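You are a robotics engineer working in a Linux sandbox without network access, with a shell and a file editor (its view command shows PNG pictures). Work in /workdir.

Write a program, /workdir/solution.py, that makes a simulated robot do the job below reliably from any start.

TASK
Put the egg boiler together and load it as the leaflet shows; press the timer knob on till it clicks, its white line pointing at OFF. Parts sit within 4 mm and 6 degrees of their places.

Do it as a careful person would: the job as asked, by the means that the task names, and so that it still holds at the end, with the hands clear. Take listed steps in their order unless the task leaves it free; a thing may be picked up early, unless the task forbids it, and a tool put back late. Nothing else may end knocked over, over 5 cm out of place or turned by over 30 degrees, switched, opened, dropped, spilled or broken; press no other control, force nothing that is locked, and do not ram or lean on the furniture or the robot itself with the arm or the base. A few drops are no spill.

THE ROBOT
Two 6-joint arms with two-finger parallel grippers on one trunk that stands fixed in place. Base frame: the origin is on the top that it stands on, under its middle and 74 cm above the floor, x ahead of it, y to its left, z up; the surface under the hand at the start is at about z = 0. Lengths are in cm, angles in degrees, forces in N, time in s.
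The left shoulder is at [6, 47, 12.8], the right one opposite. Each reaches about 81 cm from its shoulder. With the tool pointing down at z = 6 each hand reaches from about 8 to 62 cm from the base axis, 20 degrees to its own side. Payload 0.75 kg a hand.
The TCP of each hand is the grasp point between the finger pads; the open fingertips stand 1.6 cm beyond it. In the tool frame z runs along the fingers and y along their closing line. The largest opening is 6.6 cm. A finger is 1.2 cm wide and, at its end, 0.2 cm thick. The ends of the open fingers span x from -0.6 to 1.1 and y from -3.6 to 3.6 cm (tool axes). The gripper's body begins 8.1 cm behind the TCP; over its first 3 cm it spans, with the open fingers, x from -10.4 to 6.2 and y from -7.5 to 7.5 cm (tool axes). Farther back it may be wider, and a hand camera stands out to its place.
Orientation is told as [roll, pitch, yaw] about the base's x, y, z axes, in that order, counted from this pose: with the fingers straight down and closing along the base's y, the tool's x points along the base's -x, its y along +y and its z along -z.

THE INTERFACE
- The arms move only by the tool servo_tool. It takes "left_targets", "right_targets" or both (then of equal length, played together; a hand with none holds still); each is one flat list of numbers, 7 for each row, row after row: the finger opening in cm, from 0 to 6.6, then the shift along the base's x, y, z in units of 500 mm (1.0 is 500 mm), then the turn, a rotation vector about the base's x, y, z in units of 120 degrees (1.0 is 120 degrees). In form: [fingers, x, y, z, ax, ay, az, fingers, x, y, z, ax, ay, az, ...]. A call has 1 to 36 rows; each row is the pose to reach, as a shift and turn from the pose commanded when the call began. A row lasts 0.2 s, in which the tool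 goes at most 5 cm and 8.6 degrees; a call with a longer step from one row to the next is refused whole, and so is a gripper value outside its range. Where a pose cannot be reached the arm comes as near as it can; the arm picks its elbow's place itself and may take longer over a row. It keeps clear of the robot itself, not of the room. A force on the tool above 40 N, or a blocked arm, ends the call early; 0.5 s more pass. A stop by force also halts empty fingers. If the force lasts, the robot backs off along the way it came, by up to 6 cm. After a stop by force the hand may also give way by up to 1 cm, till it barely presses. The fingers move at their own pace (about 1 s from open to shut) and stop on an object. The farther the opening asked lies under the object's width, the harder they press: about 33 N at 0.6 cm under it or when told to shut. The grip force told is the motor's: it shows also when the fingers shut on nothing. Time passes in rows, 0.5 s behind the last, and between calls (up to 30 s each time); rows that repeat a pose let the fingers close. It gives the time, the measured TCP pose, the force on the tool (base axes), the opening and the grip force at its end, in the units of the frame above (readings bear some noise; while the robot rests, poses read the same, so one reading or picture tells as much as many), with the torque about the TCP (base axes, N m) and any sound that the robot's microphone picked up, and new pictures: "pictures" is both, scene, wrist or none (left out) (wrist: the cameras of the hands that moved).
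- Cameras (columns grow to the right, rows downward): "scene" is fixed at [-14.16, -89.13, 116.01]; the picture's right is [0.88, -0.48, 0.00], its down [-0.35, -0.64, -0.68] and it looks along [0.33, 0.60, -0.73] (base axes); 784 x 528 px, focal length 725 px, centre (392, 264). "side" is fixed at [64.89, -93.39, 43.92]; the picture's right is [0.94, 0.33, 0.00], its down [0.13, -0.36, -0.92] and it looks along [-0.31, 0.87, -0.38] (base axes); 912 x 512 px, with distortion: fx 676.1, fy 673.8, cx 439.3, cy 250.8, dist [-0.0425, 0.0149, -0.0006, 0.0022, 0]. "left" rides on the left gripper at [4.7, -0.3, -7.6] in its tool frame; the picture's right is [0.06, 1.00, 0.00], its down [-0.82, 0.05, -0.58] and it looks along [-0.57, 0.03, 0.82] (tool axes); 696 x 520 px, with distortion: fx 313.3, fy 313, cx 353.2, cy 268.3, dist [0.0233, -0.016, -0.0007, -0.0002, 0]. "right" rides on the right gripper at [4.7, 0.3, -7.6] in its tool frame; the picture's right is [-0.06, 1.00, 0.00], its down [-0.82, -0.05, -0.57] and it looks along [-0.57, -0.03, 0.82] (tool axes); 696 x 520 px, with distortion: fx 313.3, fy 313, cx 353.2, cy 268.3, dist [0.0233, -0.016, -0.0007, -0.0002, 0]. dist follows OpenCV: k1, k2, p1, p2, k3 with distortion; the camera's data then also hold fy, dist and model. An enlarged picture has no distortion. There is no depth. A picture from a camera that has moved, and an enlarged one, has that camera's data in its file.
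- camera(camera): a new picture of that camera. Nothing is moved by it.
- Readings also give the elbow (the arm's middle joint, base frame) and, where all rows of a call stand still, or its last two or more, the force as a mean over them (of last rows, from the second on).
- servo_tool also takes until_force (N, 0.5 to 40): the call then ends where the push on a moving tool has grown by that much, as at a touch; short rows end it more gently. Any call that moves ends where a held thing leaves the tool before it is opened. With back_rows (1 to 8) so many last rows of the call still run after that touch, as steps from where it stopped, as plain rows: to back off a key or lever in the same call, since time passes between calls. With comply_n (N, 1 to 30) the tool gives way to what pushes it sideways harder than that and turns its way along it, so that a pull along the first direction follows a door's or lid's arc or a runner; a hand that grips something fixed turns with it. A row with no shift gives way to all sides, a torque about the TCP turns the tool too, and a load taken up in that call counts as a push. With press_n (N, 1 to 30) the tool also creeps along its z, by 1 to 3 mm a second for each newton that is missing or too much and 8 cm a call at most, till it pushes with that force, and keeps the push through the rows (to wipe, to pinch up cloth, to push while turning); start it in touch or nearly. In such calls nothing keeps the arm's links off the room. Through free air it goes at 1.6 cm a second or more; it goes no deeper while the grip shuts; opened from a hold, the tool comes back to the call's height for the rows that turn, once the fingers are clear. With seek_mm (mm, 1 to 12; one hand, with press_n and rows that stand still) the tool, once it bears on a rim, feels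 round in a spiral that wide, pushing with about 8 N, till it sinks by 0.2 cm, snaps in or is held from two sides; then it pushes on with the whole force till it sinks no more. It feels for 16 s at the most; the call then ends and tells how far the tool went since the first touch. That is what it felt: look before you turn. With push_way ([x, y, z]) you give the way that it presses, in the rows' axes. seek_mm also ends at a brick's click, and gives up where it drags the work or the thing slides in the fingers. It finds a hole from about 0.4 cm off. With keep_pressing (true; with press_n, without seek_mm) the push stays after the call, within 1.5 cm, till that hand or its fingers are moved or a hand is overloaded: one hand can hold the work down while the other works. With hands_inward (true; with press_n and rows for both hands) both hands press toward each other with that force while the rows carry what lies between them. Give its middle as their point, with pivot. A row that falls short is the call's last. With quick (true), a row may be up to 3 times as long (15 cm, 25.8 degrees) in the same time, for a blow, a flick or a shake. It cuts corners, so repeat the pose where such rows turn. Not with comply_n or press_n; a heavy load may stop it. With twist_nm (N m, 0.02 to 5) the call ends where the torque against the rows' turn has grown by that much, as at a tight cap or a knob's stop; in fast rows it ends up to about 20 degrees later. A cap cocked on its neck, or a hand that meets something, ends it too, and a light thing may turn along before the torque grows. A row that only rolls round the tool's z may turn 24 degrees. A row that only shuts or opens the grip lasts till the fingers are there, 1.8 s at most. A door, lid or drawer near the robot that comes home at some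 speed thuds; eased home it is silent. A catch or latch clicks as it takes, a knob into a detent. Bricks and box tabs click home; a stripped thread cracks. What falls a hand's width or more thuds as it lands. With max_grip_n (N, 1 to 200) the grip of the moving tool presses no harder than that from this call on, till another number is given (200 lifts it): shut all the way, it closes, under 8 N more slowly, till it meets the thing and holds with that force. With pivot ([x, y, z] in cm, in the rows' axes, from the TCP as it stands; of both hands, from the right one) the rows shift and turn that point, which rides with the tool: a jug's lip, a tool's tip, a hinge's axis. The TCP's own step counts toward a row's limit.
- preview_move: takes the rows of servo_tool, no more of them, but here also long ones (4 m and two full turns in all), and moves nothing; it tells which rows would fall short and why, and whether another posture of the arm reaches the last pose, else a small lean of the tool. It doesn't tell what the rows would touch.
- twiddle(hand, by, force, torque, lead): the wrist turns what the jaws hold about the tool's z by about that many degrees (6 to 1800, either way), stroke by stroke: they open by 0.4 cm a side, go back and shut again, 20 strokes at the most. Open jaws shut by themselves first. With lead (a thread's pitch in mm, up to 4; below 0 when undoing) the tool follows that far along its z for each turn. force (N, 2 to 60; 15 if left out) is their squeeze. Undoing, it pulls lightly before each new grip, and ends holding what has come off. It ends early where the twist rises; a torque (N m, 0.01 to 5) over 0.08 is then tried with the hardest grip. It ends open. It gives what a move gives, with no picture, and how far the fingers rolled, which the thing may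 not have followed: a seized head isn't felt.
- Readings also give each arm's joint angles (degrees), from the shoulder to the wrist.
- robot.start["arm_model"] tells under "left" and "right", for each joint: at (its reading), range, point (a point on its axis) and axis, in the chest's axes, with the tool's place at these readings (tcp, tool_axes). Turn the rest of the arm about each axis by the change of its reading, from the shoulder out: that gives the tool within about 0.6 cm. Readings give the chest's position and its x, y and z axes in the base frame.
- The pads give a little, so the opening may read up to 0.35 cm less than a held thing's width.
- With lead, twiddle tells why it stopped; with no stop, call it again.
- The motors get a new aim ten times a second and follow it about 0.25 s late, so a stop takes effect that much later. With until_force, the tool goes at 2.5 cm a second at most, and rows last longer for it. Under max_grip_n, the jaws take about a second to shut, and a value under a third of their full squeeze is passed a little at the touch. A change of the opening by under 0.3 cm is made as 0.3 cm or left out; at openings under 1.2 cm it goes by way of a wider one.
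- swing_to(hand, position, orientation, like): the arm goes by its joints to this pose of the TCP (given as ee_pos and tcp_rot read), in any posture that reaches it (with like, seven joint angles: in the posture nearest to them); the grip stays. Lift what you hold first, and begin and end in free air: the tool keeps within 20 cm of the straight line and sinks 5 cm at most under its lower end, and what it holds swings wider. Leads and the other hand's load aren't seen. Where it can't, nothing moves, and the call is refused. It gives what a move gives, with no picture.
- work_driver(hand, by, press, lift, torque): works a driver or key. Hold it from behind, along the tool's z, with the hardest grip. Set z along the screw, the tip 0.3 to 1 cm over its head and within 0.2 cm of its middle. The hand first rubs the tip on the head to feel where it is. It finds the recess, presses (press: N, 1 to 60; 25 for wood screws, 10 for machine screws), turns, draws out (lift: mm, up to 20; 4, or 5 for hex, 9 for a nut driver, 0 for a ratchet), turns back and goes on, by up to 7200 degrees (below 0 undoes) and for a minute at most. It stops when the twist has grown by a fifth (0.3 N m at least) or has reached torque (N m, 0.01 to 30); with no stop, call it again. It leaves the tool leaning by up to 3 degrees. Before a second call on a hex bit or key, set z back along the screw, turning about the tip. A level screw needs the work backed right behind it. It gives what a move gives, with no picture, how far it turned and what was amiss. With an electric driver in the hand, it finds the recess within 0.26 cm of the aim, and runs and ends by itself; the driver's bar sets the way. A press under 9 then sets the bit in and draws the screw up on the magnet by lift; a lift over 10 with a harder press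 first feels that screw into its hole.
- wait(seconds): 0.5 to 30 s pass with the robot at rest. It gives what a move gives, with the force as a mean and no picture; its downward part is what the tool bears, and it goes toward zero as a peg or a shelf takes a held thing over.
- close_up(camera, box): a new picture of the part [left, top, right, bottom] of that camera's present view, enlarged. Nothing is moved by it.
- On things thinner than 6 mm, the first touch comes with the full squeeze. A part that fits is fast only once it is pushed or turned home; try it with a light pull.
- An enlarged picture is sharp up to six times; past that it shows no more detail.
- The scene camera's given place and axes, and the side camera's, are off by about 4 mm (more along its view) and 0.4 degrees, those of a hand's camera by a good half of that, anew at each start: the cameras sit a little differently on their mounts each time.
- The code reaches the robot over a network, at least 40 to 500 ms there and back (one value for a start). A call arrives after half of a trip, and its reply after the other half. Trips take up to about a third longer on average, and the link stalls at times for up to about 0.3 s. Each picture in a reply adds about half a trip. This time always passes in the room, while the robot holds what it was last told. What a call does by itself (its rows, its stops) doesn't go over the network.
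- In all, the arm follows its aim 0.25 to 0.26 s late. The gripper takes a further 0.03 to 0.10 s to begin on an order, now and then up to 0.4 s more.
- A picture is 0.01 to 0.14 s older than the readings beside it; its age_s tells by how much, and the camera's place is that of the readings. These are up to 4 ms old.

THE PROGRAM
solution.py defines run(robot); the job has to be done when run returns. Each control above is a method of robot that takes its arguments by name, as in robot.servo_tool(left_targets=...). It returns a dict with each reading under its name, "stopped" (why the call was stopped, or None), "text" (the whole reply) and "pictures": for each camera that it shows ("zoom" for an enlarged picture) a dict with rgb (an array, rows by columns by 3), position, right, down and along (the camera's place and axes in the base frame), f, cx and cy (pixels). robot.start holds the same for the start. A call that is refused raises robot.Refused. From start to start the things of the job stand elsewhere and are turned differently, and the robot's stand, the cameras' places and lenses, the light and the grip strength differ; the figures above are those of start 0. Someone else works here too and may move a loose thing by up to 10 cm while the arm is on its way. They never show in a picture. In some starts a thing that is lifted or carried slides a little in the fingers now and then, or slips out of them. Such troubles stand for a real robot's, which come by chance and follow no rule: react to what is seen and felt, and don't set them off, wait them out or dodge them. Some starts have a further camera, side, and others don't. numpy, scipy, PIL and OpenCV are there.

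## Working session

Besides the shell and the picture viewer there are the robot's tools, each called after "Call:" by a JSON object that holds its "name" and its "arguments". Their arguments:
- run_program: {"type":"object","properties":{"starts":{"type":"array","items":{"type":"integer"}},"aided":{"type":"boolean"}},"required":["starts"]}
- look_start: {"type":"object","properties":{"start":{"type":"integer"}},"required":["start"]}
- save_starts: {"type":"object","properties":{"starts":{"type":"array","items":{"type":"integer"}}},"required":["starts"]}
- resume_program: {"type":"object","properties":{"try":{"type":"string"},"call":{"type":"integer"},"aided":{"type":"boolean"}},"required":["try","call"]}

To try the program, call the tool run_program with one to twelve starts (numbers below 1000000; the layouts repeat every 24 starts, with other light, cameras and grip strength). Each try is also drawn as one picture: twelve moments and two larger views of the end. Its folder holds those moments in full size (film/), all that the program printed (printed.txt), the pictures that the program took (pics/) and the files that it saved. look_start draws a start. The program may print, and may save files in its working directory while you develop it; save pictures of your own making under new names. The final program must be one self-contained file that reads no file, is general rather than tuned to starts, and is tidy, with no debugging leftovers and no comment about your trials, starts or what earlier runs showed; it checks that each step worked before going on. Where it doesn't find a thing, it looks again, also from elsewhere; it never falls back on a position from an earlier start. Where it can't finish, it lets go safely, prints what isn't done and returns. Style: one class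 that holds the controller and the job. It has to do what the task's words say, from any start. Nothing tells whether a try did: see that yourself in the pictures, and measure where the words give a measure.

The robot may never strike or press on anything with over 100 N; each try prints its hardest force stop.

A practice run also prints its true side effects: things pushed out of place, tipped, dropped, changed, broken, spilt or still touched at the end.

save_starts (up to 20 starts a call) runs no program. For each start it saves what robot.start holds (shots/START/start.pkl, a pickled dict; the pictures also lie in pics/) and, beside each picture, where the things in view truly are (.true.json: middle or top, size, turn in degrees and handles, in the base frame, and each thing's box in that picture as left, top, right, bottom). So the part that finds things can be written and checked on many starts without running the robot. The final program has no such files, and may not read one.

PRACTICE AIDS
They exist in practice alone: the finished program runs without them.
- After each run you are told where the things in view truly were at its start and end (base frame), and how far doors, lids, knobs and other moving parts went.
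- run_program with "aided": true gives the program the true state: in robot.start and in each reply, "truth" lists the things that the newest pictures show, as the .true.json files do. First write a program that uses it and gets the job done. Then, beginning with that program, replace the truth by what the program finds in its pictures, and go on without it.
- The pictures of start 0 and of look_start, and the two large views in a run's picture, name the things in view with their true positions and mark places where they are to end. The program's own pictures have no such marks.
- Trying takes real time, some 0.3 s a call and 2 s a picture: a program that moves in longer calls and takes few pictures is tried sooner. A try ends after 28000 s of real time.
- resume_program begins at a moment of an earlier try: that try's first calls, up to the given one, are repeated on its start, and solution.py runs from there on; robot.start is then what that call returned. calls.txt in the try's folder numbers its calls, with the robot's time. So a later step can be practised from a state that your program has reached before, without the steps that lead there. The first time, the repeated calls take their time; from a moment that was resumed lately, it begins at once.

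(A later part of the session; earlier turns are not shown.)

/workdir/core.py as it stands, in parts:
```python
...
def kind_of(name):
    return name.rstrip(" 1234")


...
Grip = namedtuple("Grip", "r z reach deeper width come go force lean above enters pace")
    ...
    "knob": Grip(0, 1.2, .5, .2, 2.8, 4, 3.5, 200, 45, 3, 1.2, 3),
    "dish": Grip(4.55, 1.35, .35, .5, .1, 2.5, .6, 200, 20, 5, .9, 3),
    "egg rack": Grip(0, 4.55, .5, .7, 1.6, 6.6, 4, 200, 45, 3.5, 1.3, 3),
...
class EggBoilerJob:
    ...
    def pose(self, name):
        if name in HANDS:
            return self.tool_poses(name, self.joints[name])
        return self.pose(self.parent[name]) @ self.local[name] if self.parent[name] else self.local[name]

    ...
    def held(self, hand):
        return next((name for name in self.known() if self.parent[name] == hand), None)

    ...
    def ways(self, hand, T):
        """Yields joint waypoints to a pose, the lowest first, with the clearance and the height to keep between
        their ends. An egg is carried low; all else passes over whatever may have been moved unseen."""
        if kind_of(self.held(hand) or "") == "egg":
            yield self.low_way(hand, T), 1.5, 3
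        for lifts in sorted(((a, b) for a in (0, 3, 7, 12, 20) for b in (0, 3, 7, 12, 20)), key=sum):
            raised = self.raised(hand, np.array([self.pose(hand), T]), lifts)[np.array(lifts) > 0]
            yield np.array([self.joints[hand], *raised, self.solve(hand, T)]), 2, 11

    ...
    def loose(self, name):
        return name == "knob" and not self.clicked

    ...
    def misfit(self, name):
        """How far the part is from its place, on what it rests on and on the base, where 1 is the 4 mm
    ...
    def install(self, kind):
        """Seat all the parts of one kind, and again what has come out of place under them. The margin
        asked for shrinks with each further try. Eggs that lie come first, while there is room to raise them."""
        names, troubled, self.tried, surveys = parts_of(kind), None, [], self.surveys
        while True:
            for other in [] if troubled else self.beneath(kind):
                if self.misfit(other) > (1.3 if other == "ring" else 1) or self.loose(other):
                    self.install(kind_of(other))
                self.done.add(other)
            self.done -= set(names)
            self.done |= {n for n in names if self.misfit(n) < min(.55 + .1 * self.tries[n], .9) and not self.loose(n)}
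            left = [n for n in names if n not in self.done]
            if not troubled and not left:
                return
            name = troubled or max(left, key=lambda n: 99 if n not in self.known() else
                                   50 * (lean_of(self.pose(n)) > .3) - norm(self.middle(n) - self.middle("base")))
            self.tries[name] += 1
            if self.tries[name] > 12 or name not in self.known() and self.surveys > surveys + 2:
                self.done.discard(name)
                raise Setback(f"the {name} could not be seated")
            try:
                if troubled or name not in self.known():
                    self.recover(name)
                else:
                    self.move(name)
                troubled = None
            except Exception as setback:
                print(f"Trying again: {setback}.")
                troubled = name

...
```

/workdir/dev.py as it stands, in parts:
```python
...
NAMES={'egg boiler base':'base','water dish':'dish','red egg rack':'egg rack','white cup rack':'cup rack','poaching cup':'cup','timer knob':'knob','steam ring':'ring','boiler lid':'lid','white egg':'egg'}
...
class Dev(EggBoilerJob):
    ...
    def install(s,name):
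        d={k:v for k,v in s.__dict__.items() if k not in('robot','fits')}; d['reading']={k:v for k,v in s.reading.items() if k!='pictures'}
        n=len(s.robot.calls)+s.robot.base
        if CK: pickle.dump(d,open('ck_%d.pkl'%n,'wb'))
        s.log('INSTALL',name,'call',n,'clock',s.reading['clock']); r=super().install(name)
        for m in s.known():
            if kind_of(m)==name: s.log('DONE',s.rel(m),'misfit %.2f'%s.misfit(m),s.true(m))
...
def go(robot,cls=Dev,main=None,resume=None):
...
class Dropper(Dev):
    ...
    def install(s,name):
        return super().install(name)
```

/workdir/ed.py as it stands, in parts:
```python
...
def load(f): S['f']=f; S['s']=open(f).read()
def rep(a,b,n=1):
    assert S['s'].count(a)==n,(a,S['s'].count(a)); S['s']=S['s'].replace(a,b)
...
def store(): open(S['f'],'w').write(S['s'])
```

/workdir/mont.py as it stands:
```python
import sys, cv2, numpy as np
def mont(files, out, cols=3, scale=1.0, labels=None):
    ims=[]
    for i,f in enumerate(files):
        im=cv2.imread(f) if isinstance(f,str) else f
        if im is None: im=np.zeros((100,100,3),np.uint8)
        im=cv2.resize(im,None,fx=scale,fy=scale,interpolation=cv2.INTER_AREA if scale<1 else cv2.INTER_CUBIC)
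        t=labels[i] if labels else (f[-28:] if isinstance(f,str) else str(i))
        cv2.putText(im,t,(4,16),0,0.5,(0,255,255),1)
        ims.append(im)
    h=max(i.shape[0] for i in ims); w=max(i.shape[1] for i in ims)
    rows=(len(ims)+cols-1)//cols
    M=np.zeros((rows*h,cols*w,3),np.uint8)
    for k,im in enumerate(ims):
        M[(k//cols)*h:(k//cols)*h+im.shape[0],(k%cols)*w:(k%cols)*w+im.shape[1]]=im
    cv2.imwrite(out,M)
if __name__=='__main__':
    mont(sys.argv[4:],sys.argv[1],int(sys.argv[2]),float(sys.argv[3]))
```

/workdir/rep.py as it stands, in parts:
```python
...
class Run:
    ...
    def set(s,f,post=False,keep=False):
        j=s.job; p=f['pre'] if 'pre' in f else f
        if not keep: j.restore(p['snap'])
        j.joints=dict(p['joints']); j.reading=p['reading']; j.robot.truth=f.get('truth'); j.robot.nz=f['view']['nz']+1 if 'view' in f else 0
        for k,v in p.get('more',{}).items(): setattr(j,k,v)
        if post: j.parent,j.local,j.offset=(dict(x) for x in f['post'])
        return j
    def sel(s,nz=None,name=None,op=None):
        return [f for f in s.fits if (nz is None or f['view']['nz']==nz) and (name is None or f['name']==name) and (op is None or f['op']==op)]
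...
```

```bash
cd /workdir && cat dev.py ed.py fin.py rep.py; cat t6.py; cat meas.py; head -c 1500 e028.txt
```

```text
import sys, os, pickle, time, traceback
sys.path.insert(0,'/workdir')
from core import *
import core
np.set_printoptions(suppress=True,precision=2,linewidth=170)
NAMES={'egg boiler base':'base','water dish':'dish','red egg rack':'egg rack','white cup rack':'cup rack','poaching cup':'cup','timer knob':'knob','steam ring':'ring','boiler lid':'lid','white egg':'egg'}
def truth_mid(t):
    return np.array(t['centre'],float)
class Rec:
    """records replies (pictures by index) so that a run can be replayed offline"""
    def __init__(s,robot): s._r=robot; s.start=robot.start; s.Refused=robot.Refused; s.calls=[]; s.nz=0; s.truth=robot.start.get('truth'); s.t={}; s.alltruth={}
    def __getattr__(s,k):
        f=getattr(s._r,k)
        def g(**kw):
            t=time.time(); r=f(**kw); s.t[k]=s.t.get(k,0)+time.time()-t
            d={a:b for a,b in r.items() if a!='pictures'}; d['pictures']={a:{x:y for x,y in p.items() if x!='rgb'} for a,p in r.get('pictures',{}).items()}
            if 'zoom' in d['pictures']: d['nz']=s.nz; s.nz+=1
            if r.get('truth'): s.truth=r['truth']; s.alltruth.update({(t['name'],tuple(np.round(t['centre']))):t for t in s.truth})
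            s.calls.append((k,kw,d)); return r
        return g
class Dev(EggBoilerJob):
    depth=0; fits=None; keep=True
    def __init__(s,robot):
        s.fits=[]; super().__init__(robot)
    def log(s,*a): print('[%d z%d]'%(len(s.robot.calls)+getattr(s.robot,'base',0),s.robot.nz-1),*a)
    def state(s): return dict(more=dict(begun=set(s.begun),done=set(s.done)),snap=s.snapshot(),joints=dict(s.joints),reading={k:v for k,v in s.reading.items() if k not in('pictures','text','arm_model')})
    def err(s,name):
        if not s.robot.truth or name not in s.local or name in HANDS: return ''
        m=s.middle(name); c=[t for t in s.robot.truth if NAMES.get(t['name'])==kind_of(name)]
        if not c: return 'no truth'
        t=min(c,key=lambda t:norm(truth_mid(t)-m)); T=s.pose(name); tilt=np.degrees(np.arccos(np.clip(T[2,2],-1,1)))
        if name=='cup rack': m=moved(T,np.array([[0,0,2.3]]))[0]
        if name=='knob': m=moved(T,np.array([[0,0,.9]]))[0]
        if name=='base': m=moved(T,np.array([[2.5,0,3.9]]))[0]
        if kind_of(name)=='cup': m=moved(T,np.array([[0,0,1.4]]))[0]
        o='err %s tilt %.1f/%s'%(m-truth_mid(t),tilt,t['tilt']); n=SHAPES[kind_of(name)]['turns']
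        if n: p=360/n; o+=' yaw %.1f'%((np.degrees(np.arctan2(T[1,0],T[0,0]))-(t['yaw']-90)+p/2)%p-p/2)
        return o
    def picture(s,*a,**k):
        v=super().picture(*a,**k)
        if v: v['nz']=s.robot.nz-1
        return v
    def fit(s,view,name,*a,**k):
        r=super().fit(view,name,*a,**k); s.sup=r; s.sups=getattr(s,"sups",[])+[None if r is None else round(float(r),2)]
        return r
    def rec(s,op,view,name,pre,res,**k):
        if s.keep:
            pre['snap']=pre['snap'][:3]+({k:v.astype(np.float32) for k,v in pre['snap'][3].items()},pre['snap'][4])
            s.fits.append(dict(op=op,view={a:b for a,b in view.items() if a not in('image',)},name=name,pre=pre,post=s.snapshot()[:3],res=res,sups=s.sups,truth=s.robot.truth,**k))
    def track(s,view,name):
        pre=s.state(); s.sups=[]; r=super().track(view,name)
        if r is not None: s.log('track',view['frame'][:5]+str(view['nz']),name,bool(r),s.sups,s.err(name)); s.rec('track',view,name,pre,r)
        return r
    def find(s,view,name,*a,**k):
        pre=s.state(); s.sups=[]; r=super().find(view,name,*a,**k)
        if r or s.sups and max(x or 0 for x in s.sups)>.3: s.log('find',view['frame'][:5]+str(view['nz']),name,r,s.sups,s.err(name))
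        s.rec('find',view,name,pre,r,args=a)
        return r
    def find_fingers(s,hand):
        T=s.local[hand+' camera']; r=super().find_fingers(hand); D=s.local[hand+' camera']
        s.log('fingers',hand,r,round(s.sup,2),D[:3,3]-T[:3,3],np.degrees(turn_of(D@inv(T)))); return r
    def rel(s,name,ref='base'):
        D=inv(s.pose(ref))@s.pose(name); return '%s in %s %s turn %s'%(name,ref,D[:3,3],np.degrees(turn_of(D)) if SHAPES[kind_of(name)]['turns'] else D[:2,2]*57.3)
    def follow(s,hand,path,*a,**k):
        r=super().follow(hand,path,*a,**k); extra=[l for l in s.reading['text'].split('\n') if l and not l.startswith(('left_','right_','chest','clock','truth','left j','right j','stops so far'))]
        if not r or extra: s.log('FOLLOW',r,extra)
        return r
    def glide(s,hand,T,*a,**k):
        s.misses=[]; r=super().glide(hand,T,*a,**k); D=T@inv(s.pose(hand))
        s.log('glide',a,np.array([m for m,p in zip(s.misses,[None]+s.misses) if m!=p]),'left',(T-s.pose(hand))[:3,3],np.degrees(turn_of(D)),'F',s.reading[hand+'_force']); return r
    def miss(s,hand,T):
        r=super().miss(hand,T); s.misses=getattr(s,'misses',[])+[r]; return r
    def travel(s,hand,T,*a,**k):
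        t=s.reading['clock']; t0=time.process_time(); r=super().travel(hand,T,*a,**k); s.log('travel',hand,T[:3,3],'q',np.degrees(s.joints[hand]).round(),'miss',(T-s.pose(hand))[:3,3],'%.1fs cpu %.1f'%(s.reading['clock']-t,time.process_time()-t0)); return r
    def fingers(s,hand,*a,**k):
        r=super().fingers(hand,*a,**k); s.log('fingers',a,r,s.reading[hand+'_finger_force']); return r
    def route(s,name):
        r=super().route(name); A=s.pose(name)@r[1]; s.grasp=r[1]; s.log('ROUTE',name,r[0],'z',A[:3,2],'y',A[:3,1],'stop' if r[2] is not None else '',s.middle(name)); return r
    def look(s,camera,*names,**k):
        r=super().look(camera,*names,**k); n=names[-1]
        if n in s.local and s.parent[n] in HANDS:
            D=s.local[n]@s.grasp; s.log('  in hand: shift',D[:3,3],'turn',np.degrees(turn_of(D)),'|',s.rel(n))
        elif n in s.local and s.parent[n]: s.log('  placed:',s.rel(n))
        return r
    def survey(s):
        super().survey()
        for n in PARTS:
            if n not in s.local: s.log('MISSING',n)
    def watch(s,like,*names):
        r=super().watch(like,*names)
        for n in names:
            if s.parent[n] in HANDS:
                D=s.local[n]@s.grasp; s.log('  in hand: shift',D[:3,3],'turn',np.degrees(turn_of(D)),'|',s.rel(n),s.true(n))
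            else: s.log('  placed:',s.rel(n),'misfit %.2f'%s.misfit(n),s.true(n))
        return r
    def true(s,n):
        t=s.robot.truth
        if not t: return ''
        s.base_t=next((x for x in t if x['name']=='egg boiler base'),getattr(s,'base_t',None)); c=[x for x in t if NAMES.get(x['name'])==kind_of(n)]
        if not c or not s.base_t: return ''
        x=min(c,key=lambda x:norm(truth_mid(x)-s.middle(n))); B=rigid(s.base_t['centre'])@about(2,(s.base_t['yaw']-90)*DEG)@rigid((-2.5,0,-3.9))
        return 'TRUE %s tilt %s yaw %s'%(moved(inv(B),truth_mid(x)[None])[0],x['tilt'],(x['yaw']-s.base_t['yaw']+180)%360-180)
    def locate(s,name): s.log('LOCATE',name); return super().locate(name)
    def guard(s,f,*a):
        try: return f(*a)
        except Exception as e:
            if type(e) is not RuntimeError: print('Error',traceback.format_exc())
            raise
    def move(s,name): s.log('MOVE',name); return s.guard(super().move,name)
    def recover(s,name): s.log('RECOVER',name); return s.guard(super().recover,name)
    def assemble(s): return s.guard(super().assemble)
    def press(s,hand,T,force):
        q=s.joints[hand].copy(); super().press(hand,T,force); s.log('PRESS',force,s.clicked,s.reading[hand+'_force'],np.degrees(s.joints[hand]-q),'z',T[:3,2],s.true('knob'))
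    def press_home(s): s.log('HOME'); return s.guard(super().press_home)
    def install(s,name):
        d={k:v for k,v in s.__dict__.items() if k not in('robot','fits')}; d['reading']={k:v for k,v in s.reading.items() if k!='pictures'}
        n=len(s.robot.calls)+s.robot.base
        if CK: pickle.dump(d,open('ck_%d.pkl'%n,'wb'))
        s.log('INSTALL',name,'call',n,'clock',s.reading['clock']); r=super().install(name)
        for m in s.known():
            if kind_of(m)==name: s.log('DONE',s.rel(m),'misfit %.2f'%s.misfit(m),s.true(m))
CK=True
def go(robot,cls=Dev,main=None,resume=None):
    rec=Rec(robot); t=time.time(); rec.base=0
    if resume:
        import glob
        d='/workdir/runs/'+resume[0]; job=cls.__new__(cls); job.__dict__.update(pickle.load(open(d+'/ck_%d.pkl'%resume[1],'rb'))); job.robot=rec; job.fits=[]; job.__dict__.setdefault('tries',Counter()); rec.base=resume[1]
        rec.start=pickle.load(open(d+'/rec.pkl','rb'))['start']; job.note(robot.start) if 'left_ee_pos' in robot.start else 0
        main=main or cls.run; job.survey=lambda:job.__dict__.pop("survey")
    else: job=cls(rec)
    try: (main or cls.run)(job)
    except Exception: traceback.print_exc(file=sys.stdout)
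    print('offsets',{h:np.degrees(job.offset[h]) for h in HANDS})
    st=rec.start
    pickle.dump(dict(start=st,calls=rec.calls,fits=job.fits,end=job.state()),open('rec.pkl','wb'))
    print('real %.0f s'%(time.time()-t),{k:round(v) for k,v in rec.t.items()})
    print(' '*2000)

class Dropper(Dev):
    """recovery test: opens the fingers at a random row of a carry"""
    CHANCE={'knob':.5,'dish':.5,'egg rack':.5,'egg':0,'ring':.6,'cup rack':.6,'cup':.4,'lid':.8}
    def place(s,name,hand,stop):
        if not hasattr(s,'dropped'): s.dropped=set(); s.rng=np.random.default_rng(int(os.getcwd().split('start')[-1].split('_')[0]))
        s.armed=name not in s.dropped and s.rng.random()<s.CHANCE[kind_of(name)]; s.dropped.add(name)
        try: return super().place(name,hand,stop)
        finally: s.armed=False
    def travel(s,hand,T,pace=4):
        name=s.held(hand)
        if not (getattr(s,'armed',False) and name): return super().travel(hand,T,pace)
        s.armed=False; path=s.paced(hand,s.way(hand,T),pace); k=int(s.rng.integers(2,min(len(path),33))); real=s.robot
        class Cut:
            def __getattr__(_,a): return getattr(real,a)
            def servo_tool(_,**kw):
                rows=np.reshape(kw[hand+'_targets'],(-1,7)); rows[k-1:,0]=min(GRIPS[kind_of(name)].width+1.3,6.6); return real.servo_tool(**{hand+'_targets':rows.ravel().tolist()})
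        s.robot=Cut()
        try: s.follow(hand,path[:k+2],0)
        finally: s.robot=real
        at=s.middle(name); s.robot.wait(seconds=1.5); s.robot.camera(camera='scene')
        c=[t for t in s.robot.truth or [] if NAMES.get(t['name'])==kind_of(name)]; t=min(c,key=lambda t:norm(truth_mid(t)[:2]-at[:2])) if c else None
        s.log('DROP',name,'row %d/%d'%(k,len(path)),'from',at,'landed',t and (t['centre'],'tilt',t['tilt']),'base',s.pose('base')[:2,3])
        raise Setback('dropped')
    def install(s,name):
        return super().install(name)
"""tiny edit helpers: from ed import *; load('core.py'); rep(a,b); swap(start,end,new); store()"""
S={}
def load(f): S['f']=f; S['s']=open(f).read()
def rep(a,b,n=1):
    assert S['s'].count(a)==n,(a,S['s'].count(a)); S['s']=S['s'].replace(a,b)
def swap(start,end,new):
    s=S['s']; assert s.count(start)==1,(start,s.count(start)); i=s.index(start); k=s.index(end,i); S['s']=s[:i]+new+s[k:]
def store(): open(S['f'],'w').write(S['s'])
# fin.py RUN: true final offsets (base frame) per kind from the DONE lines
import re,glob,sys,numpy as np
NOM={'knob':[(10.83,0)],'egg':[(a,b) for a in(3.1,-3.1) for b in(3.1,-3.1)],'cup':[(0,4.1),(0,-4.1)]}
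for d in sorted(glob.glob('runs/%03d_*'%int(sys.argv[1]))):
    o=[]
    for l in open(d+'/printed.txt'):
        m=re.search(r'DONE (.*?) in base \[(.*?)\].*misfit (\S+) TRUE \[(.*?)\] tilt (\S+) yaw (\S+)',l)
        if m:
            k=m[1].rstrip(' 1234'); t=np.array(m[4].split(),float); e=min(np.hypot(*(t[:2]-n)) for n in NOM.get(k,[(0,0)]))
            y='' if k not in('knob','egg rack','cup rack') else '/%+d'%((float(m[6])+45)%90-45)
            o.append('%s %02d%s%s'%(k.replace('egg rack','ER').replace('cup rack','CR')[:2],e*100,y,'t'+m[5] if float(m[5])>1 else ''))
    print(d[9:].ljust(8),' '.join(o))
"""offline replay / overlay helpers"""
import sys, glob, pickle, json, os
sys.path.insert(0,'/workdir')
from core import *
import dev, core
from PIL import Image
from mont import mont
class Fake:
    class Refused(Exception): pass
    def __init__(s,start): s.start=start; s.calls=[]; s.nz=0; s.truth=start.get('truth')
def rundir(r):
    return r if os.path.isdir(str(r)) else glob.glob('/workdir/runs/%03d_*'%int(r))[0]
class Run:
    def __init__(s,r,cls=None):
        s.dir=rundir(r); s.d=pickle.load(open(s.dir+'/rec.pkl','rb')); s.fits=s.d['fits']; s.calls=s.d['calls']
        s.zooms=sorted(glob.glob(s.dir+'/pics/*zoom.png'),key=lambda p:int(os.path.basename(p).split('_')[0]))
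        s.job=(cls or dev.Dev)(Fake(s.d['start'])); s.job.keep=False
    def rgb(s,nz): return np.array(Image.open(s.zooms[nz]).convert('RGB'))
    def view(s,f):
        v=dict(f['view']); v['image']=cv2.GaussianBlur(s.rgb(v['nz']).astype(np.float32),(0,0),1); return v
    def set(s,f,post=False,keep=False):
        j=s.job; p=f['pre'] if 'pre' in f else f
        if not keep: j.restore(p['snap'])
        j.joints=dict(p['joints']); j.reading=p['reading']; j.robot.truth=f.get('truth'); j.robot.nz=f['view']['nz']+1 if 'view' in f else 0
        for k,v in p.get('more',{}).items(): setattr(j,k,v)
        if post: j.parent,j.local,j.offset=(dict(x) for x in f['post'])
        return j
    def sel(s,nz=None,name=None,op=None):
        return [f for f in s.fits if (nz is None or f['view']['nz']==nz) and (name is None or f['name']==name) and (op is None or f['op']==op)]
def draw(job,view,rgb,names=None,k=2,edges=None,grip=False):
    im=cv2.resize(rgb,None,fx=k,fy=k,interpolation=cv2.INTER_CUBIC)
    def dots(px,c):
        for p in px: cv2.circle(im,tuple(((p+.5)*k*16-8).astype(int)),14,c,-1,cv2.LINE_AA,4)
    for n in (job.known() if names is None else names):
        if n not in job.local: continue
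        e=job.outline(view,n,job.pose(n))
        if e.shape[1]: dots(job.project(view,moved(job.pose(n),e[0]))[0],(0,255,255) if n!='base' else (255,0,255))
    for pts in edges or []: dots(job.project(view,pts)[0],(255,255,0))
    if grip:
        h=view['frame'].split()[0]
        for b in gripper_blocks(job.reading[h+'_gripper_width'])[:4]:
            px=job.project(view,moved(job.pose(h),b))[0]; H=px[ConvexHull(px).vertices]
            cv2.polylines(im,[((H+.5)*k).astype(np.int32)],True,(255,128,0),1)
    return im
def save(ims,cols=2,out='/workdir/view/a.png',labels=None,width=1600):
    h=max(i.shape[0] for i in ims); w=max(i.shape[1] for i in ims); rows=-(-len(ims)//cols)
    M=np.zeros((rows*h,cols*w,3),np.uint8)
    for i,im in enumerate(ims):
        M[i//cols*h:i//cols*h+im.shape[0],i%cols*w:i%cols*w+im.shape[1]]=im
    s=min(1,width/M.shape[1]); M=cv2.resize(M,None,fx=s,fy=s,interpolation=cv2.INTER_AREA)
    for i,l in enumerate(labels or []): cv2.putText(M,str(l),(int(i%cols*w*s)+4,int(i//cols*h*s)+16),0,.55,(255,255,0),1,cv2.LINE_AA)
    Image.fromarray(M).save(out)
if __name__=='__main__':
    # rep.py RUN cols nz nz ... : overlays of the state after the last fit on each zoom
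    R=Run(sys.argv[1]); ims=[]; L=[]
    for nz in sys.argv[3:]:
        pre=nz.endswith('p'); nz=int(nz.rstrip('p')); fs=R.sel(nz)
        if not fs: ims.append(cv2.resize(R.rgb(nz),None,fx=2,fy=2)); L.append('z%d'%nz); continue
        f=fs[0 if pre else -1]; j=R.set(f,post=not pre); ims.append(draw(j,R.view(f),R.rgb(nz))); L.append('z%d %s %s'%(nz,f['view']['frame'][:5],[(g['name'],g['res']) for g in fs][:4]))
    save(ims,int(sys.argv[2]),labels=L)
if os.path.exists('/workdir/view/a.png'): os.remove('/workdir/view/a.png')
def diag(d,nz,name,S=600):
    """refit with the present code; red = no edge, yellow = offset to the found edge"""
    R=Run(d); f=R.sel(nz,name)[0]; j=R.set(f); v=R.view(f); j.enough=lambda n:-1; j.shown=lambda *a:1; j.sups=[]
    getattr(EggBoilerJob,f['op'])(j,v,name,*f.get('args',())); T=j.pose(name); print(nz,name,j.sups,j.err(name))
    e=j.outline(v,name,T); px,out,_=j.trace(v,T,e); tg,st=j.edges(v,px,out,e,6); im=cv2.resize(R.rgb(nz),None,fx=3,fy=3,interpolation=cv2.INTER_CUBIC)
    r=int((px.max(0)-px.min(0)).max()*1.7); w=max(2,r//150)
    for p,t,s in zip(px,tg,st):
        cv2.circle(im,tuple(((p+.5)*3).astype(int)),w,(255,0,0) if s<.4 else (0,255,255),-1)
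        if s>=.4: cv2.line(im,tuple(((p+.5)*3).astype(int)),tuple(((t+.5)*3).astype(int)),(255,255,0),w)
    c=((px.max(0)+px.min(0))*1.5).astype(int); im=im[max(c[1]-r,0):c[1]+r,max(c[0]-r,0):c[0]+r]; k=S/max(im.shape[:2])
    return cv2.resize(im,None,fx=k,fy=k,interpolation=cv2.INTER_AREA if k<1 else cv2.INTER_CUBIC)
from rep import *
R=Run('runs/031_start109'); f=[f for f in R.fits if f['name']=='dish' and f['view']['nz']==66][-1]; j=R.set(f,post=True)
for come in (2.5,1.6,1.3,1.1,.9,.7):
    GRIPS['dish']=GRIPS['dish']._replace(come=come); j.gaps={}; j.tried=[]
    p=next(j.plans('dish',j.pose('dish'),j.seats('dish',j.places('dish')[0])),None)
    print(come,p and (round(p[0],2),p[1],(j.pose('dish')@p[3])[:3,2],j.room(j.pose('dish')@p[3],come,['dish'])))
"""offsets (mm) from pasted end poses: start base(x y yaw) dish rack(x y yaw) 4 eggs ring cuprack(x y yaw) 2 cups lid knob(x y yaw)"""
import sys, numpy as np
for line in open(sys.argv[1]):
    v=list(map(float,line.split()))
    if not v: continue
    s=int(v.pop(0)); take=lambda n:[v.pop(0) for _ in range(n)]
    bx,by,byaw=take(3); a=np.radians(byaw-90); R=np.array([[np.cos(a),-np.sin(a)],[np.sin(a),np.cos(a)]]); o=np.array([bx,by])-R@[2.5,0]
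    def off(p,c): return 10*min(np.linalg.norm(R.T@(np.array(p)-o)-k) for k in np.array(c,float))
    def yaw(y,p): return (y-byaw+p/2)%p-p/2
    E=[(3.1,3.1),(3.1,-3.1),(-3.1,3.1),(-3.1,-3.1)]; C=[(0,4.1),(0,-4.1)]; Z=[(0,0)]
    r=dict(dish=off(take(2),Z),rack=off(take(2),Z)); t=[yaw(take(1)[0],90)]
    r['egg']=max(off(take(2),E) for _ in range(4)); r['ring']=off(take(2),Z); r['cuprack']=off(take(2),Z); t.append(yaw(take(1)[0],180))
    r['cup']=max(off(take(2),C) for _ in range(2)); r['lid']=off(take(2),Z); r['knob']=off(take(2),[(10.83,0)]); t.append(yaw(take(1)[0],360))
    assert not v
    print(s,' '.join('%s %.1f'%k for k in r.items()),'| turn rack/cuprack/knob',t)
60 35.1 -0.1 -86 37.7 0.1 37.5 0.2 -86 40.4 3.5 34.2 3.1 40.9 -2.7 34.7 -3.1 37.6 0.2 37.6 0.1 -86 37.9 -4.0 37.3 4.2 37.7 0.1 26.8 -0.7 -83
61 37.3 0.7 -92 39.8 0.7 39.8 0.7 -89 36.6 3.8 42.9 -2.3 42.8 3.8 36.7 -2.5 39.8 0.6 39.8 0.7 -92 39.7 -3.4 40.0 4.7 39.7 0.6 29.0 0.9 -92
62 35.7 1.3 -92 38.2 1.2 38.4 1.2 -92 35.4 4.4 41.6 4.2 41.4 -2.0 35.2 -1.8 38.3 1.2 38.2 1.2 -92 38.4 5.4 38.0 -2.9 38.2 1.1 27.5 1.5 -92
63 36.4 -0.3 -92 38.9 -0.4 39.0 -0.4 -91 42.1 2.7 35.9 2.8 42.0 -3.5 35.8 -3.4 38.9 -0.3 39.0 -0.2 -93 38.8 -4.2 39.2 3.8 38.9 -0.4 28.1 0.0 -90
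64 36.0 -4.1 -92 38.5 -4.2 38.6 -4.0 -93 35.6 -0.8 41.5 -7.3 35.3 -7.0 41.8 -1.1 38.6 -4.3 38.6 -4.2 87 38.7 0.0 38.3 -8.2 38.6 -4.2 27.7 -3.7 -88
65 35.8 0.0 84 33.3 0.3 33.4 0.2 -98 36.0 -3.3 30.8 3.8 36.9 2.9 29.9 -2.4 33.4 0.2 33.4 0.3 -97 32.9 -3.8 33.9 4.3 33.4 0.1 44.0 -0.9 84
66 37.4 -1.4 -91 40.0 -1.4 39.9 -1.3 179 36.9 1.9 43.0 1.7 42.9 -4.5 36.7 -4.3 40.0 -1.4 40.1 -1.4 -91 40.2 2.7 39.9 -5.4 40.0 -1.3 29.1 -1.2 -91
67 35.3 0.5 -93 37.9 0.3 37.9 0.3 -92 34.9 3.5 40.9 -3.0 34.7 -2.7 41.1 3.2 37.9 0.3 37.9 0.3 -92 38.1 4.5 37.7 -3.8 37.9 0.2 27.1 0.9 -94
68 36.9 -0.4 -90 39.5 -0.5 39.4 -0.5 -88 36.2 2.4 42.4 2.7 36.4 -3.8 42.6 -3.6 39.4 -0.4 39.4 -0.3 90 39.4 3.8 39.4 -4.3 39.5 -0.4 28.6 -0.5 -91
69 35.9 0.1 -90 38.5 0.2 38.5 0.0 -88 41.5 3.2 35.3 3.0 35.5 -3.2 41.7 -3.0 38.4 0.1 38.4 0.1 -89 38.4 4.3 38.5 -3.9 38.5 0.0 27.6 0.1 -88
70 36.2 -5.9 -87 38.8 -5.7 38.8 -5.7 -86 41.7 -2.3 35.5 -2.8 42.2 -8.5 36.0 -9.0 3
```

```bash
cd /workdir && ls runs | tail -80 | tr '\n' ' '; echo; for r in 024 025 026 027 028 030; do for d in runs/${r}_*; do n=$(grep -c -E "Trying again|Stopping" $d/printed.txt); if [ "$n" -gt 0 ]; then echo "$d: $(grep -E 'Trying again|Stopping' $d/printed.txt | sed 's/Trying again: //' | cut -c1-70 | uniq -c | sed 's/^ *//' | head -6 | tr '\n' '|')"; fi; done; done
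```

```text
022_start2 022_start23 022_start4 022_start6 022_start7 022_start9 023_start0 023_start15 023_start16 023_start18 023_start21 023_start27 023_start29 023_start30 023_start32 023_start34 023_start41 023_start9 024_start13 024_start15 024_start16 024_start29 024_start30 024_start34 024_start41 024_start9 025_start9 026_start13 026_start34 026_start48 026_start49 026_start50 026_start51 026_start52 026_start53 026_start54 026_start55 026_start56 026_start59 027_start48 028_start60 028_start61 028_start62 028_start63 028_start64 028_start65 028_start66 028_start67 028_start68 028_start69 028_start70 028_start71 029_start60 029_start63 029_start64 029_start65 030_start100 030_start101 030_start102 030_start103 030_start104 030_start105 030_start106 030_start107 030_start96 030_start97 030_start98 030_start99 031_start108 031_start109 031_start110 031_start111 031_start112 031_start113 031_start114 031_start115 031_start116 031_start117 031_start118 031_start119 
runs/024_start13: 1 the egg 2 cannot be brought to its place.|1 the left arm was stopped: stopped in row 7 (left hand): the held thing|3 the egg 2 is nowhere to be seen.|1 Stopping: the egg 2 could not be seated.|
runs/024_start16: 1 the dish is not where it was.|1 the egg 4 cannot be brought to its place.|
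runs/024_start29: 1 no grasp brings the egg 3 to its place.|
runs/024_start34: 1 the left arm was stopped: stopped in row 6 (left hand): the held thing|1 the egg 3 cannot be brought to its place.|3 the left arm was stopped: stopped in row 8 (left hand): the force on t|6 the left arm was stopped: stopped in row 7 (left hand): the force on t|1 the left arm was stopped: stopped in row 8 (left hand): the force on t|1 the left arm was stopped: stopped in row 7 (left hand): the force on t|
runs/024_start41: 1 something is in the way of the egg 3.|1 the egg 3 cannot be brought to its place.|
runs/026_start34: 1 the knob is not where it was.|
runs/026_start48: 1 something is in the way of the egg 4.|
runs/026_start56: 1 the cup 1 is not where it was.|
runs/028_start60: 1 the fingers missed the egg 1.|
runs/028_start63: 1 the right arm was stopped: stopped in row 6 (right hand): the held thi|1 the right arm was stopped: stopped in row 5 (right hand): the held thi|
runs/028_start64: 1 the knob does not go in.|1 the left arm was stopped: stopped in row 6 (left hand): the held thing|
runs/028_start65: 1 the egg 3 does not go in.|
runs/028_start69: 1 the left arm was stopped: stopped in row 7 (left hand): the held thing|1 the right arm was stopped: stopped in row 6 (right hand): the held thi|
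runs/030_start106: 1 the egg 3 cannot be brought to its place.|
runs/030_start97: 1 the right arm was stopped: stopped in row 6 (right hand): the held thi|
runs/030_start98: 1 the left arm was stopped: stopped in row 6 (left hand): the held thing|
runs/030_start99: 1 the left arm was stopped: stopped in row 21 (left hand): the held thin|3 the ring is nowhere to be seen.|1 Stopping: the ring could not be seated.|
```

```bash
cd /workdir; ls runs/030_start99; nproc
```

```text
calls.txt
ck_115.pkl
ck_145.pkl
ck_180.pkl
ck_367.pkl
ck_50.pkl
film
film.png
pics
printed.txt
rec.pkl
solution.py
2
```

```bash
cd /workdir && for d in runs/031_*; do grep -H "DROP" $d/printed.txt | sed 's/runs\/031_start//; s/\/printed.txt//' | cut -c1-170; tail -n 6 $d/printed.txt | grep -E "Not in|put together" | cut -c1-80; done
```

```text
108:[129 z62] DROP egg rack row 2/12 from [30.3  17.53 13.78] landed ([29.3, 19.0, 3.4], 'tilt', 0) base [37.95 -0.15]
108:[390 z162] DROP ring row 8/21 from [52.31 24.69 18.38] landed ([53.3, 34.0, 4.2], 'tilt', 0) base [37.9  -0.05]
108:[564 z230] DROP lid row 10/22 from [ 50.62 -18.09  21.17] landed ([51.7, -26.3, 5.0], 'tilt', 0) base [37.9  -0.08]
The egg boiler is put together and loaded.
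Not in place: dish, egg rack, egg 1, egg 2, egg 3, egg 4, ring, cup rack, cup 1,
110:[358 z144] DROP cup rack row 14/15 from [38.89  1.35 18.23] landed ([37.7, -2.6, 16.1], 'tilt', 0) base [38.85  1.42]
110:[435 z173] DROP cup 1 row 9/18 from [40.79  9.95 19.17] landed ([42.4, 13.9, 2.2], 'tilt', 0) base [38.82  1.37]
110:[485 z191] DROP lid row 16/19 from [38.19  1.17 24.16] landed ([43.9, -24.6, 5.0], 'tilt', 180) base [38.85  1.37]
Not in place: cup rack, cup 1, cup 2, lid.
111:[66 z33] DROP knob row 12/16 from [28.81  0.58 10.93] landed ([48.6, -12.5, 4.5], 'tilt', 1) base [39.7  -0.43]
Not in place: knob, dish, egg rack, egg 1, egg 2, egg 3, egg 4, ring, cup rack, 
112:[63 z34] DROP knob row 12/16 from [28.11 -4.16 11.14] landed ([38.6, -3.6, 4.9], 'tilt', 180) base [38.6 -4.7]
Not in place: knob, dish, egg rack, egg 1, egg 2, egg 3, egg 4, ring, cup rack, 
113:[63 z36] DROP knob row 25/36 from [40.64 -5.54 21.99] landed ([39.9, -21.3, 1.7], 'tilt', 180) base [32.99 -0.48]
Not in place: knob, dish, egg rack, egg 1, egg 2, egg 3, egg 4, ring, cup rack, 
114:[108 z51] DROP dish row 3/19 from [ 31.79 -33.51  10.93] landed ([27.9, -37.0, 1.6], 'tilt', 0) base [39.98 -1.93]
114:[389 z160] DROP cup rack row 9/19 from [ 31.84 -11.3   19.07] landed ([29.0, -15.6, 3.1], 'tilt', 0) base [40.13 -1.97]
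114:[441 z181] DROP cup 2 row 5/22 from [41.62 11.23 15.41] landed ([40.6, 15.5, 2.2], 'tilt', 0) base [40.16 -2.06]
114:[517 z210] DROP lid row 2/19 from [ 51.74 -31.86  15.92] landed ([52.2, -32.8, 5.0], 'tilt', 0) base [40.11 -2.06]
The egg boiler is put together and loaded.
115:[351 z145] DROP ring row 8/19 from [49.11 17.59 17.55] landed ([52.2, 35.4, 4.2], 'tilt', 0) base [37.92  0.31]
115:[404 z165] DROP cup rack row 4/14 from [ 30.6  -18.24  18.57] landed ([29.7, -19.3, 3.1], 'tilt', 0) base [37.93  0.32]
115:[454 z183] DROP cup 2 row 12/25 from [48.65  8.13 24.71] landed ([54.0, 8.1, 2.7], 'tilt', 90) base [37.92  0.29]
Not in place: cup 1, cup 2, lid.
116:[63 z35] DROP knob row 9/16 from [33.05 -2.05 14.02] landed ([35.6, 3.5, 5.7], 'tilt', 81) base [39.11 -0.7 ]
Not in place: knob, dish, egg rack, egg 1, egg 2, egg 3, egg 4, ring, cup rack, 
117:[165 z69] DROP dish row 5/20 from [ 35.65 -29.18  12.59] landed ([30.1, -36.0, 1.6], 'tilt', 0) base [38.08  0.36]
117:[218 z89] DROP egg rack row 8/12 from [37.07  3.18 13.85] landed ([33.4, 13.0, 6.9], 'tilt', 33) base [38.14  0.32]
Not in place: egg rack, egg 1, egg 2, egg 3, egg 4, ring, cup rack, cup 1, cup 2
118:[177 z73] DROP egg rack row 12/14 from [38.97 -5.63 14.25] landed ([38.6, -5.8, 9.6], 'tilt', 0) base [38.97 -5.72]
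118:[382 z148] DROP ring row 5/19 from [53.09 21.92 15.94] landed ([53.4, 30.3, 4.2], 'tilt', 0) base [38.98 -5.75]
118:[480 z188] DROP cup 2 row 3/26 from [50.75  9.53 13.79] landed ([50.1, 10.2, 2.2], 'tilt', 0) base [38.96 -5.77]
118:[557 z217] DROP lid row 17/21 from [38.22 -6.73 26.67] landed ([53.3, -26.2, 5.1], 'tilt', 144) base [38.97 -5.74]
Not in place: lid.
119:[355 z143] DROP ring row 14/21 from [44.65 11.41 19.51] landed ([48.5, 15.5, 5.2], 'tilt', 13) base [36.48  1.72]
Not in place: ring, cup rack, cup 1, cup 2, lid.
```

```bash
cd /workdir && grep -H -B1 -A6 "the held thing" runs/0{24,29,30}_*/printed.txt | grep -E "FOLLOW|RECOVER|find.*True" | sed 's/runs\///; s/\/printed.txt//' | cut -c1-220 | head -40
```

```text
024_start13:[169 z73] FOLLOW False ['heard: crash', 'stopped in row 7 (left hand): the held thing left the tool; the commanded pose is now the measured one']
024_start13-[169 z73] RECOVER egg 2
024_start34:[135 z60] FOLLOW False ['stopped in row 6 (left hand): the held thing left the tool; the commanded pose is now the measured one']
024_start34-[135 z60] RECOVER egg rack
024_start34-[139 z61] find left 61 egg rack True [0.94, 0.16, 0.94, 0.22, 0.14] err [-0.11  0.47  0.02] tilt 0.8/0 yaw 6.0
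030_start97:[515 z205] FOLLOW False ['stopped in row 6 (right hand): the held thing left the tool; the commanded pose is now the measured one']
030_start97-[515 z205] RECOVER lid
030_start97-[519 z206] find right206 lid True [0.74, 0.12, 0.07, 0.12] err [0.29 0.45 0.22] tilt 0.5/0
030_start98:[416 z164] FOLLOW False ['stopped in row 6 (left hand): the held thing left the tool; the commanded pose is now the measured one']
030_start98-[416 z164] RECOVER cup 1
030_start98-[420 z165] find left 165 cup 1 True [0.93, 0.17, 0.2, 0.2, 0.21, 0.21, 0.14] err [-0.42 -0.05 -0.28] tilt 3.1/0
030_start99:[380 z148] FOLLOW False ['stopped in row 21 (left hand): the held thing left the tool; the commanded pose is now the measured one']
030_start99-[380 z148] RECOVER ring
```

```bash
cd /workdir && cat > /tmp/q.py <<'E'
import sys; sys.path.insert(0,'/workdir')
from rep import *
for d,name,zs in (('030_start99','ring',(149,150,151)),('031_start117','egg rack',(90,91,92)),('031_start119','ring',(144,145,146))):
    R=Run('runs/'+d)
    for z in zs:
        fs=R.sel(z,name)
        if fs:
            f=fs[0]; j=R.set(f)
            print(d,z,f['view']['frame'],j.pose(f['view']['frame'])[:3,3],[(t['centre'],t['tilt'],t['size']) for t in f['truth'] if dev.NAMES.get(t['name'])==name])
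    print(' base',j.pose('base')[:3,3],len([f for f in R.fits if f['name']==name and f['op']=='find']))
    print([(t['name'],t['centre'],t['tilt']) for t in f['truth']])
E
python3 /tmp/q.py; cat replay.py
```

```text
030_start99 149 left camera [28.25 15.69 39.11] [([54.9, -7.0, 6.6], 151, [16.3, 16.3, 6.8])]
030_start99 150 left camera [24.69 12.22 38.85] [([54.9, -7.0, 6.6], 151, [16.3, 16.3, 6.8])]
030_start99 151 left camera [32.82 17.98 38.9 ] [([54.9, -7.0, 6.6], 151, [16.3, 16.3, 6.8])]
 base [39.53  0.21 -0.01] 48
[('egg boiler base', [37.0, 0.0, 3.9], 0), ('water dish', [39.5, -0.1, 4.8], 0), ('red egg rack', [39.4, -0.1, 9.6], 0), ('white egg', [41.3, -5.9, 9.5], 86), ('white egg', [36.4, 3.0, 9.2], 1), ('white egg', [42.9, 2.6, 9.0], 76), ('white egg', [36.2, -3.2, 9.1], 0), ('steam ring', [54.9, -7.0, 6.6], 151), ('white cup rack', [27.5, -20.4, 3.1], 0), ('poaching cup', [42.8, 20.3, 2.2], 0), ('poaching cup', [49.1, 14.6, 2.2], 0), ('boiler lid', [43.8, -35.5, 5.0], 0), ('timer knob', [28.7, 0.0, 3.9], 0), ('green drying board', [36.0, -28.3, 0.4], 0), ('green drying board', [37.0, 27.5, 1.2], 0), ('egg boiler leaflet', [68.2, 5.0, 13.3], 0)]
031_start117 90 left camera [27.6  16.45 40.74] [([33.4, 13.0, 6.9], 33, [14.4, 14.4, 5.2])]
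031_start117 91 left camera [27.6  16.45 40.74] [([33.4, 13.0, 6.9], 33, [14.4, 14.4, 5.2])]
031_start117 92 left camera [19.76 11.22 39.4 ] [([33.4, 13.0, 6.9], 33, [14.4, 14.4, 5.2])]
 base [38.14  0.32 -0.  ] 47
[('egg boiler base', [35.9, 0.1, 3.9], 0), ('water dish', [38.4, 0.1, 4.8], 0), ('red egg rack', [33.4, 13.0, 6.9], 33), ('white egg', [18.3, 35.4, 2.9], 0), ('white egg', [31.9, 40.4, 4.3], 0), ('white egg', [25.1, 33.6, 4.3], 0), ('white egg', [21.3, 48.7, 2.3], 77), ('steam ring', [49.7, 38.6, 4.2], 5), ('white cup rack', [27.5, -20.4, 3.1], 0), ('poaching cup', [43.5, 21.0, 2.2], 0), ('poaching cup', [50.0, 15.5, 2.2], 0), ('boiler lid', [52.2, -38.9, 4.8], 4), ('timer knob', [27.6, 0.1, 3.9], 0), ('green drying board', [36.0, -28.4, 0.4], 0), ('green drying board', [37.5, 28.0, 1.2], 0)]
031_start119 144 left camera [32.95 22.31 40.82] [([48.5, 15.5, 5.2], 13, [16.3, 16.3, 6.8])]
031_start119 145 left camera [25.67 10.73 38.83] [([48.5, 15.5, 5.2], 13, [16.3, 16.3, 6.8])]
031_start119 146 left camera [43.99 30.43 38.83] [([48.5, 15.5, 5.2], 13, [16.3, 16.3, 6.8])]
 base [36.48  1.72 -0.  ] 53
[('egg boiler base', [38.7, 1.1, 3.9], 0), ('water dish', [36.2, 0.9, 4.8], 0), ('red egg rack', [36.3, 0.9, 9.6], 0), ('white egg', [33.3, 4.1, 9.2], 1), ('white egg', [39.5, 3.9, 9.2], 1), ('white egg', [33.0, -2.0, 9.2], 3), ('white egg', [39.3, -2.3, 9.2], 1), ('steam ring', [48.5, 15.5, 5.2], 13), ('white cup rack', [26.8, -19.6, 3.1], 0), ('poaching cup', [43.5, 21.0, 2.2], 0), ('poaching cup', [50.0, 15.5, 2.2], 0), ('boiler lid', [54.9, -36.9, 4.9], 5), ('timer knob', [47.0, 1.2, 3.9], 0), ('green drying board', [37.5, -28.0, 0.4], 0), ('green drying board', [37.5, 28.0, 1.2], 0), ('egg boiler leaflet', [66.6, -1.7, 13.3], 0)]
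# replay.py op kind run[:start].. : redo recorded track/find ops with the present code; old -> new support and error
from rep import *
import re,io,contextlib
op,kind=sys.argv[1:3]; V='-v' in sys.argv; rows=[]
for r in [a for a in sys.argv[3:] if a!='-v']:
  p=r.split(':')
  for d in sorted(glob.glob('runs/%03d_start%s'%(int(p[0]),p[1] if len(p)>1 else '*'))):
    R=Run(d); out=[]
    for f in R.fits:
        n=f['name']
        if kind_of(n)!=kind or f['op']!=op or len(f['pre']['snap'])<5: continue
        if len(p)>2 and not int(p[2])<=f['view']['nz']<=int(p[3]): continue
        j=R.set(f); j.sups=[]; v=R.view(f); a=f.get('args',())
        if a: a=([np.r_[s,0][:3] for s in a[0]],)
        res=getattr(EggBoilerJob,op)(j,v,n,*a)
        old=[x for x in f['sups'] if x is not None] or [0]; new=[x for x in j.sups if x is not None] or [0]
        pick=max if op=='find' else (lambda s:s[-1] )
        out.append('%s%d%s>%s%d%s'%('' if f['res'] else '!',100*pick(old),'c' if a else '','' if res else '!',100*pick(new),'' if res else '@%d'%v['nz']))
        if V: print(v['nz'],v['frame'][:5],out[-1],j.sups,j.err(n),j.rel(n) if n in j.local and j.parent[n] and 'base' in j.local else '')
    print(d[5:],' '.join(out),flush=True)
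```

```bash
cd /workdir && cat > /tmp/e.py <<'E'
import sys; sys.path.insert(0,'/workdir')
from ed import *
load('core.py')
rep('"dish": Grip(4.55, 1.35, .35, .5, .1, 2.5, .6,','"dish": Grip(4.55, 1.35, .35, .5, .1, 1.3, .6,')
rep('''their ends. An egg is carried low; all else passes over whatever may have been moved unseen."""
        if kind_of(self.held(hand) or "") == "egg":''','''their ends. What a fall would break or upset is carried low; all else passes over whatever may have been
        moved unseen."""
        if kind_of(self.held(hand) or "") in ("egg", "knob"):''')
rep('''            self.done |= {n for n in names if self.misfit(n) < min(.55 + .1 * self.tries[n], .9) and not self.loose(n)}
''','''            self.done |= {n for n in names if not self.loose(n)
                          and self.misfit(n) < np.interp(self.tries[n], (0, 3, 9), (.55, .85, 1))}
''')
store()
E
python3 /tmp/e.py && cat >> dev.py <<'E'

class KnobDropper(Dropper):
    """recovery test for the first two parts only"""
    CHANCE={'knob':1,'dish':0}
    def assemble(s):
        s.install('knob'); s.install('dish')
E
cat > solution.py <<'E'
import sys; sys.path.insert(0,"/workdir"); import dev
def run(robot): dev.go(robot, dev.KnobDropper)
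E
cat t5.py; python3 -c "import dev"
```

```text
from truth import *
import time,sys
import PIL.Image as I, PIL.ImageDraw as D
ims=[]
for s in map(int,sys.argv[1:]):
    j=truejob(s,eggaz=s*1.1); out=[]
    for h in HANDS:
        side=np.sign(j.shoulder[h][1]); j.joints[h]=j.solve(h,rigid(j.shoulder[h]+(20,-4*side,15))@about(2,-.2*side)@about(1,np.pi))
    im=I.new('RGB',(400,300),'white'); d=D.Draw(im); px=lambda p:(330-5*p[1],300-5*p[0])
    for n in PARTS[1:4]:
        if n not in j.local: j.put(n,rigid((30,20,1)),None,.01,.1)
        j.put(n,j.seats(n,j.places(n)[0])[0],None,.01,.1); j.done.add(n)
    for n in j.known():
        c=np.array(px(j.middle(n))); r=5*norm(j.hull(n)[:,:2]-j.middle(n)[:2]).max() if n!='base' else 0; d.ellipse([*(c-r),*(c+r)],outline='black')
    eggs=sorted([n for n in j.known() if kind_of(n)=='egg'],key=lambda n:-50*(lean_of(j.pose(n))>.3)+norm(j.middle(n)-j.middle('base')))
    for n in eggs:
        try: h,G,goal=j.route(n)
        except RuntimeError: out.append('NONE'); continue
        goals=j.seats(n,j.places(n)[0]) if goal is None else goal[None]
        j.joints[h]=j.solve(h,j.pose(n)@G); j.put(n,j.pose(n),h,.01,.1); j.opening[h]=0; j.joints[h]=j.solve(h,along(2,3)@j.pose(h)); j.gaps={}
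        p=next(j.plans(n,None,along(2,.3)@goals,[h])); T=along(2,4)@goals[p[2]]@inv(j.local[n])
        t=time.time(); w=j.way(h,T); t=time.time()-t
        if len(w)<6:
            lw=j.low_way(h,T); P=j.tool_poses(h,np.r_[lw[:1],j.paced(h,lw,1.5)]); g,low=j.berth(h,P); print('  gaps',g.round(1),'\n  low',low.round(1),'\n  strain',j.strain(h,j.tool_poses(h,lw)).round(1),j.berth(h,j.tool_poses(h,lw))[0].round(1))
        P=j.tool_poses(h,j.paced(h,w,1.6)); g,low=j.berth(h,P)
        out.append('%s n%d rows %d low %.0f%% gap %.1f min %.1f %.1fs'%(h[0],len(w),len(P),100*(low<4.6).mean(),g[2:-2].min(),low.min(),t))
        for a,b,l in zip(P,P[1:],low): d.line([px(a[:3,3]),px(b[:3,3])],fill='green' if l<4.6 else 'red',width=2)
        j.opening[h]=6.6; j.put(n,j.seats(n,j.places(n)[0])[0],None,.01,.1); j.done.add(n)
    print(s,' | '.join(out),flush=True); d.text((3,3),str(s),fill='black'); ims.append(im)
M=I.new('RGB',(1600,300*((len(ims)+3)//4)),'white')
for i,im in enumerate(ims): M.paste(im,(400*(i%4),300*(i//4)))
M.save('view/a.png')
```

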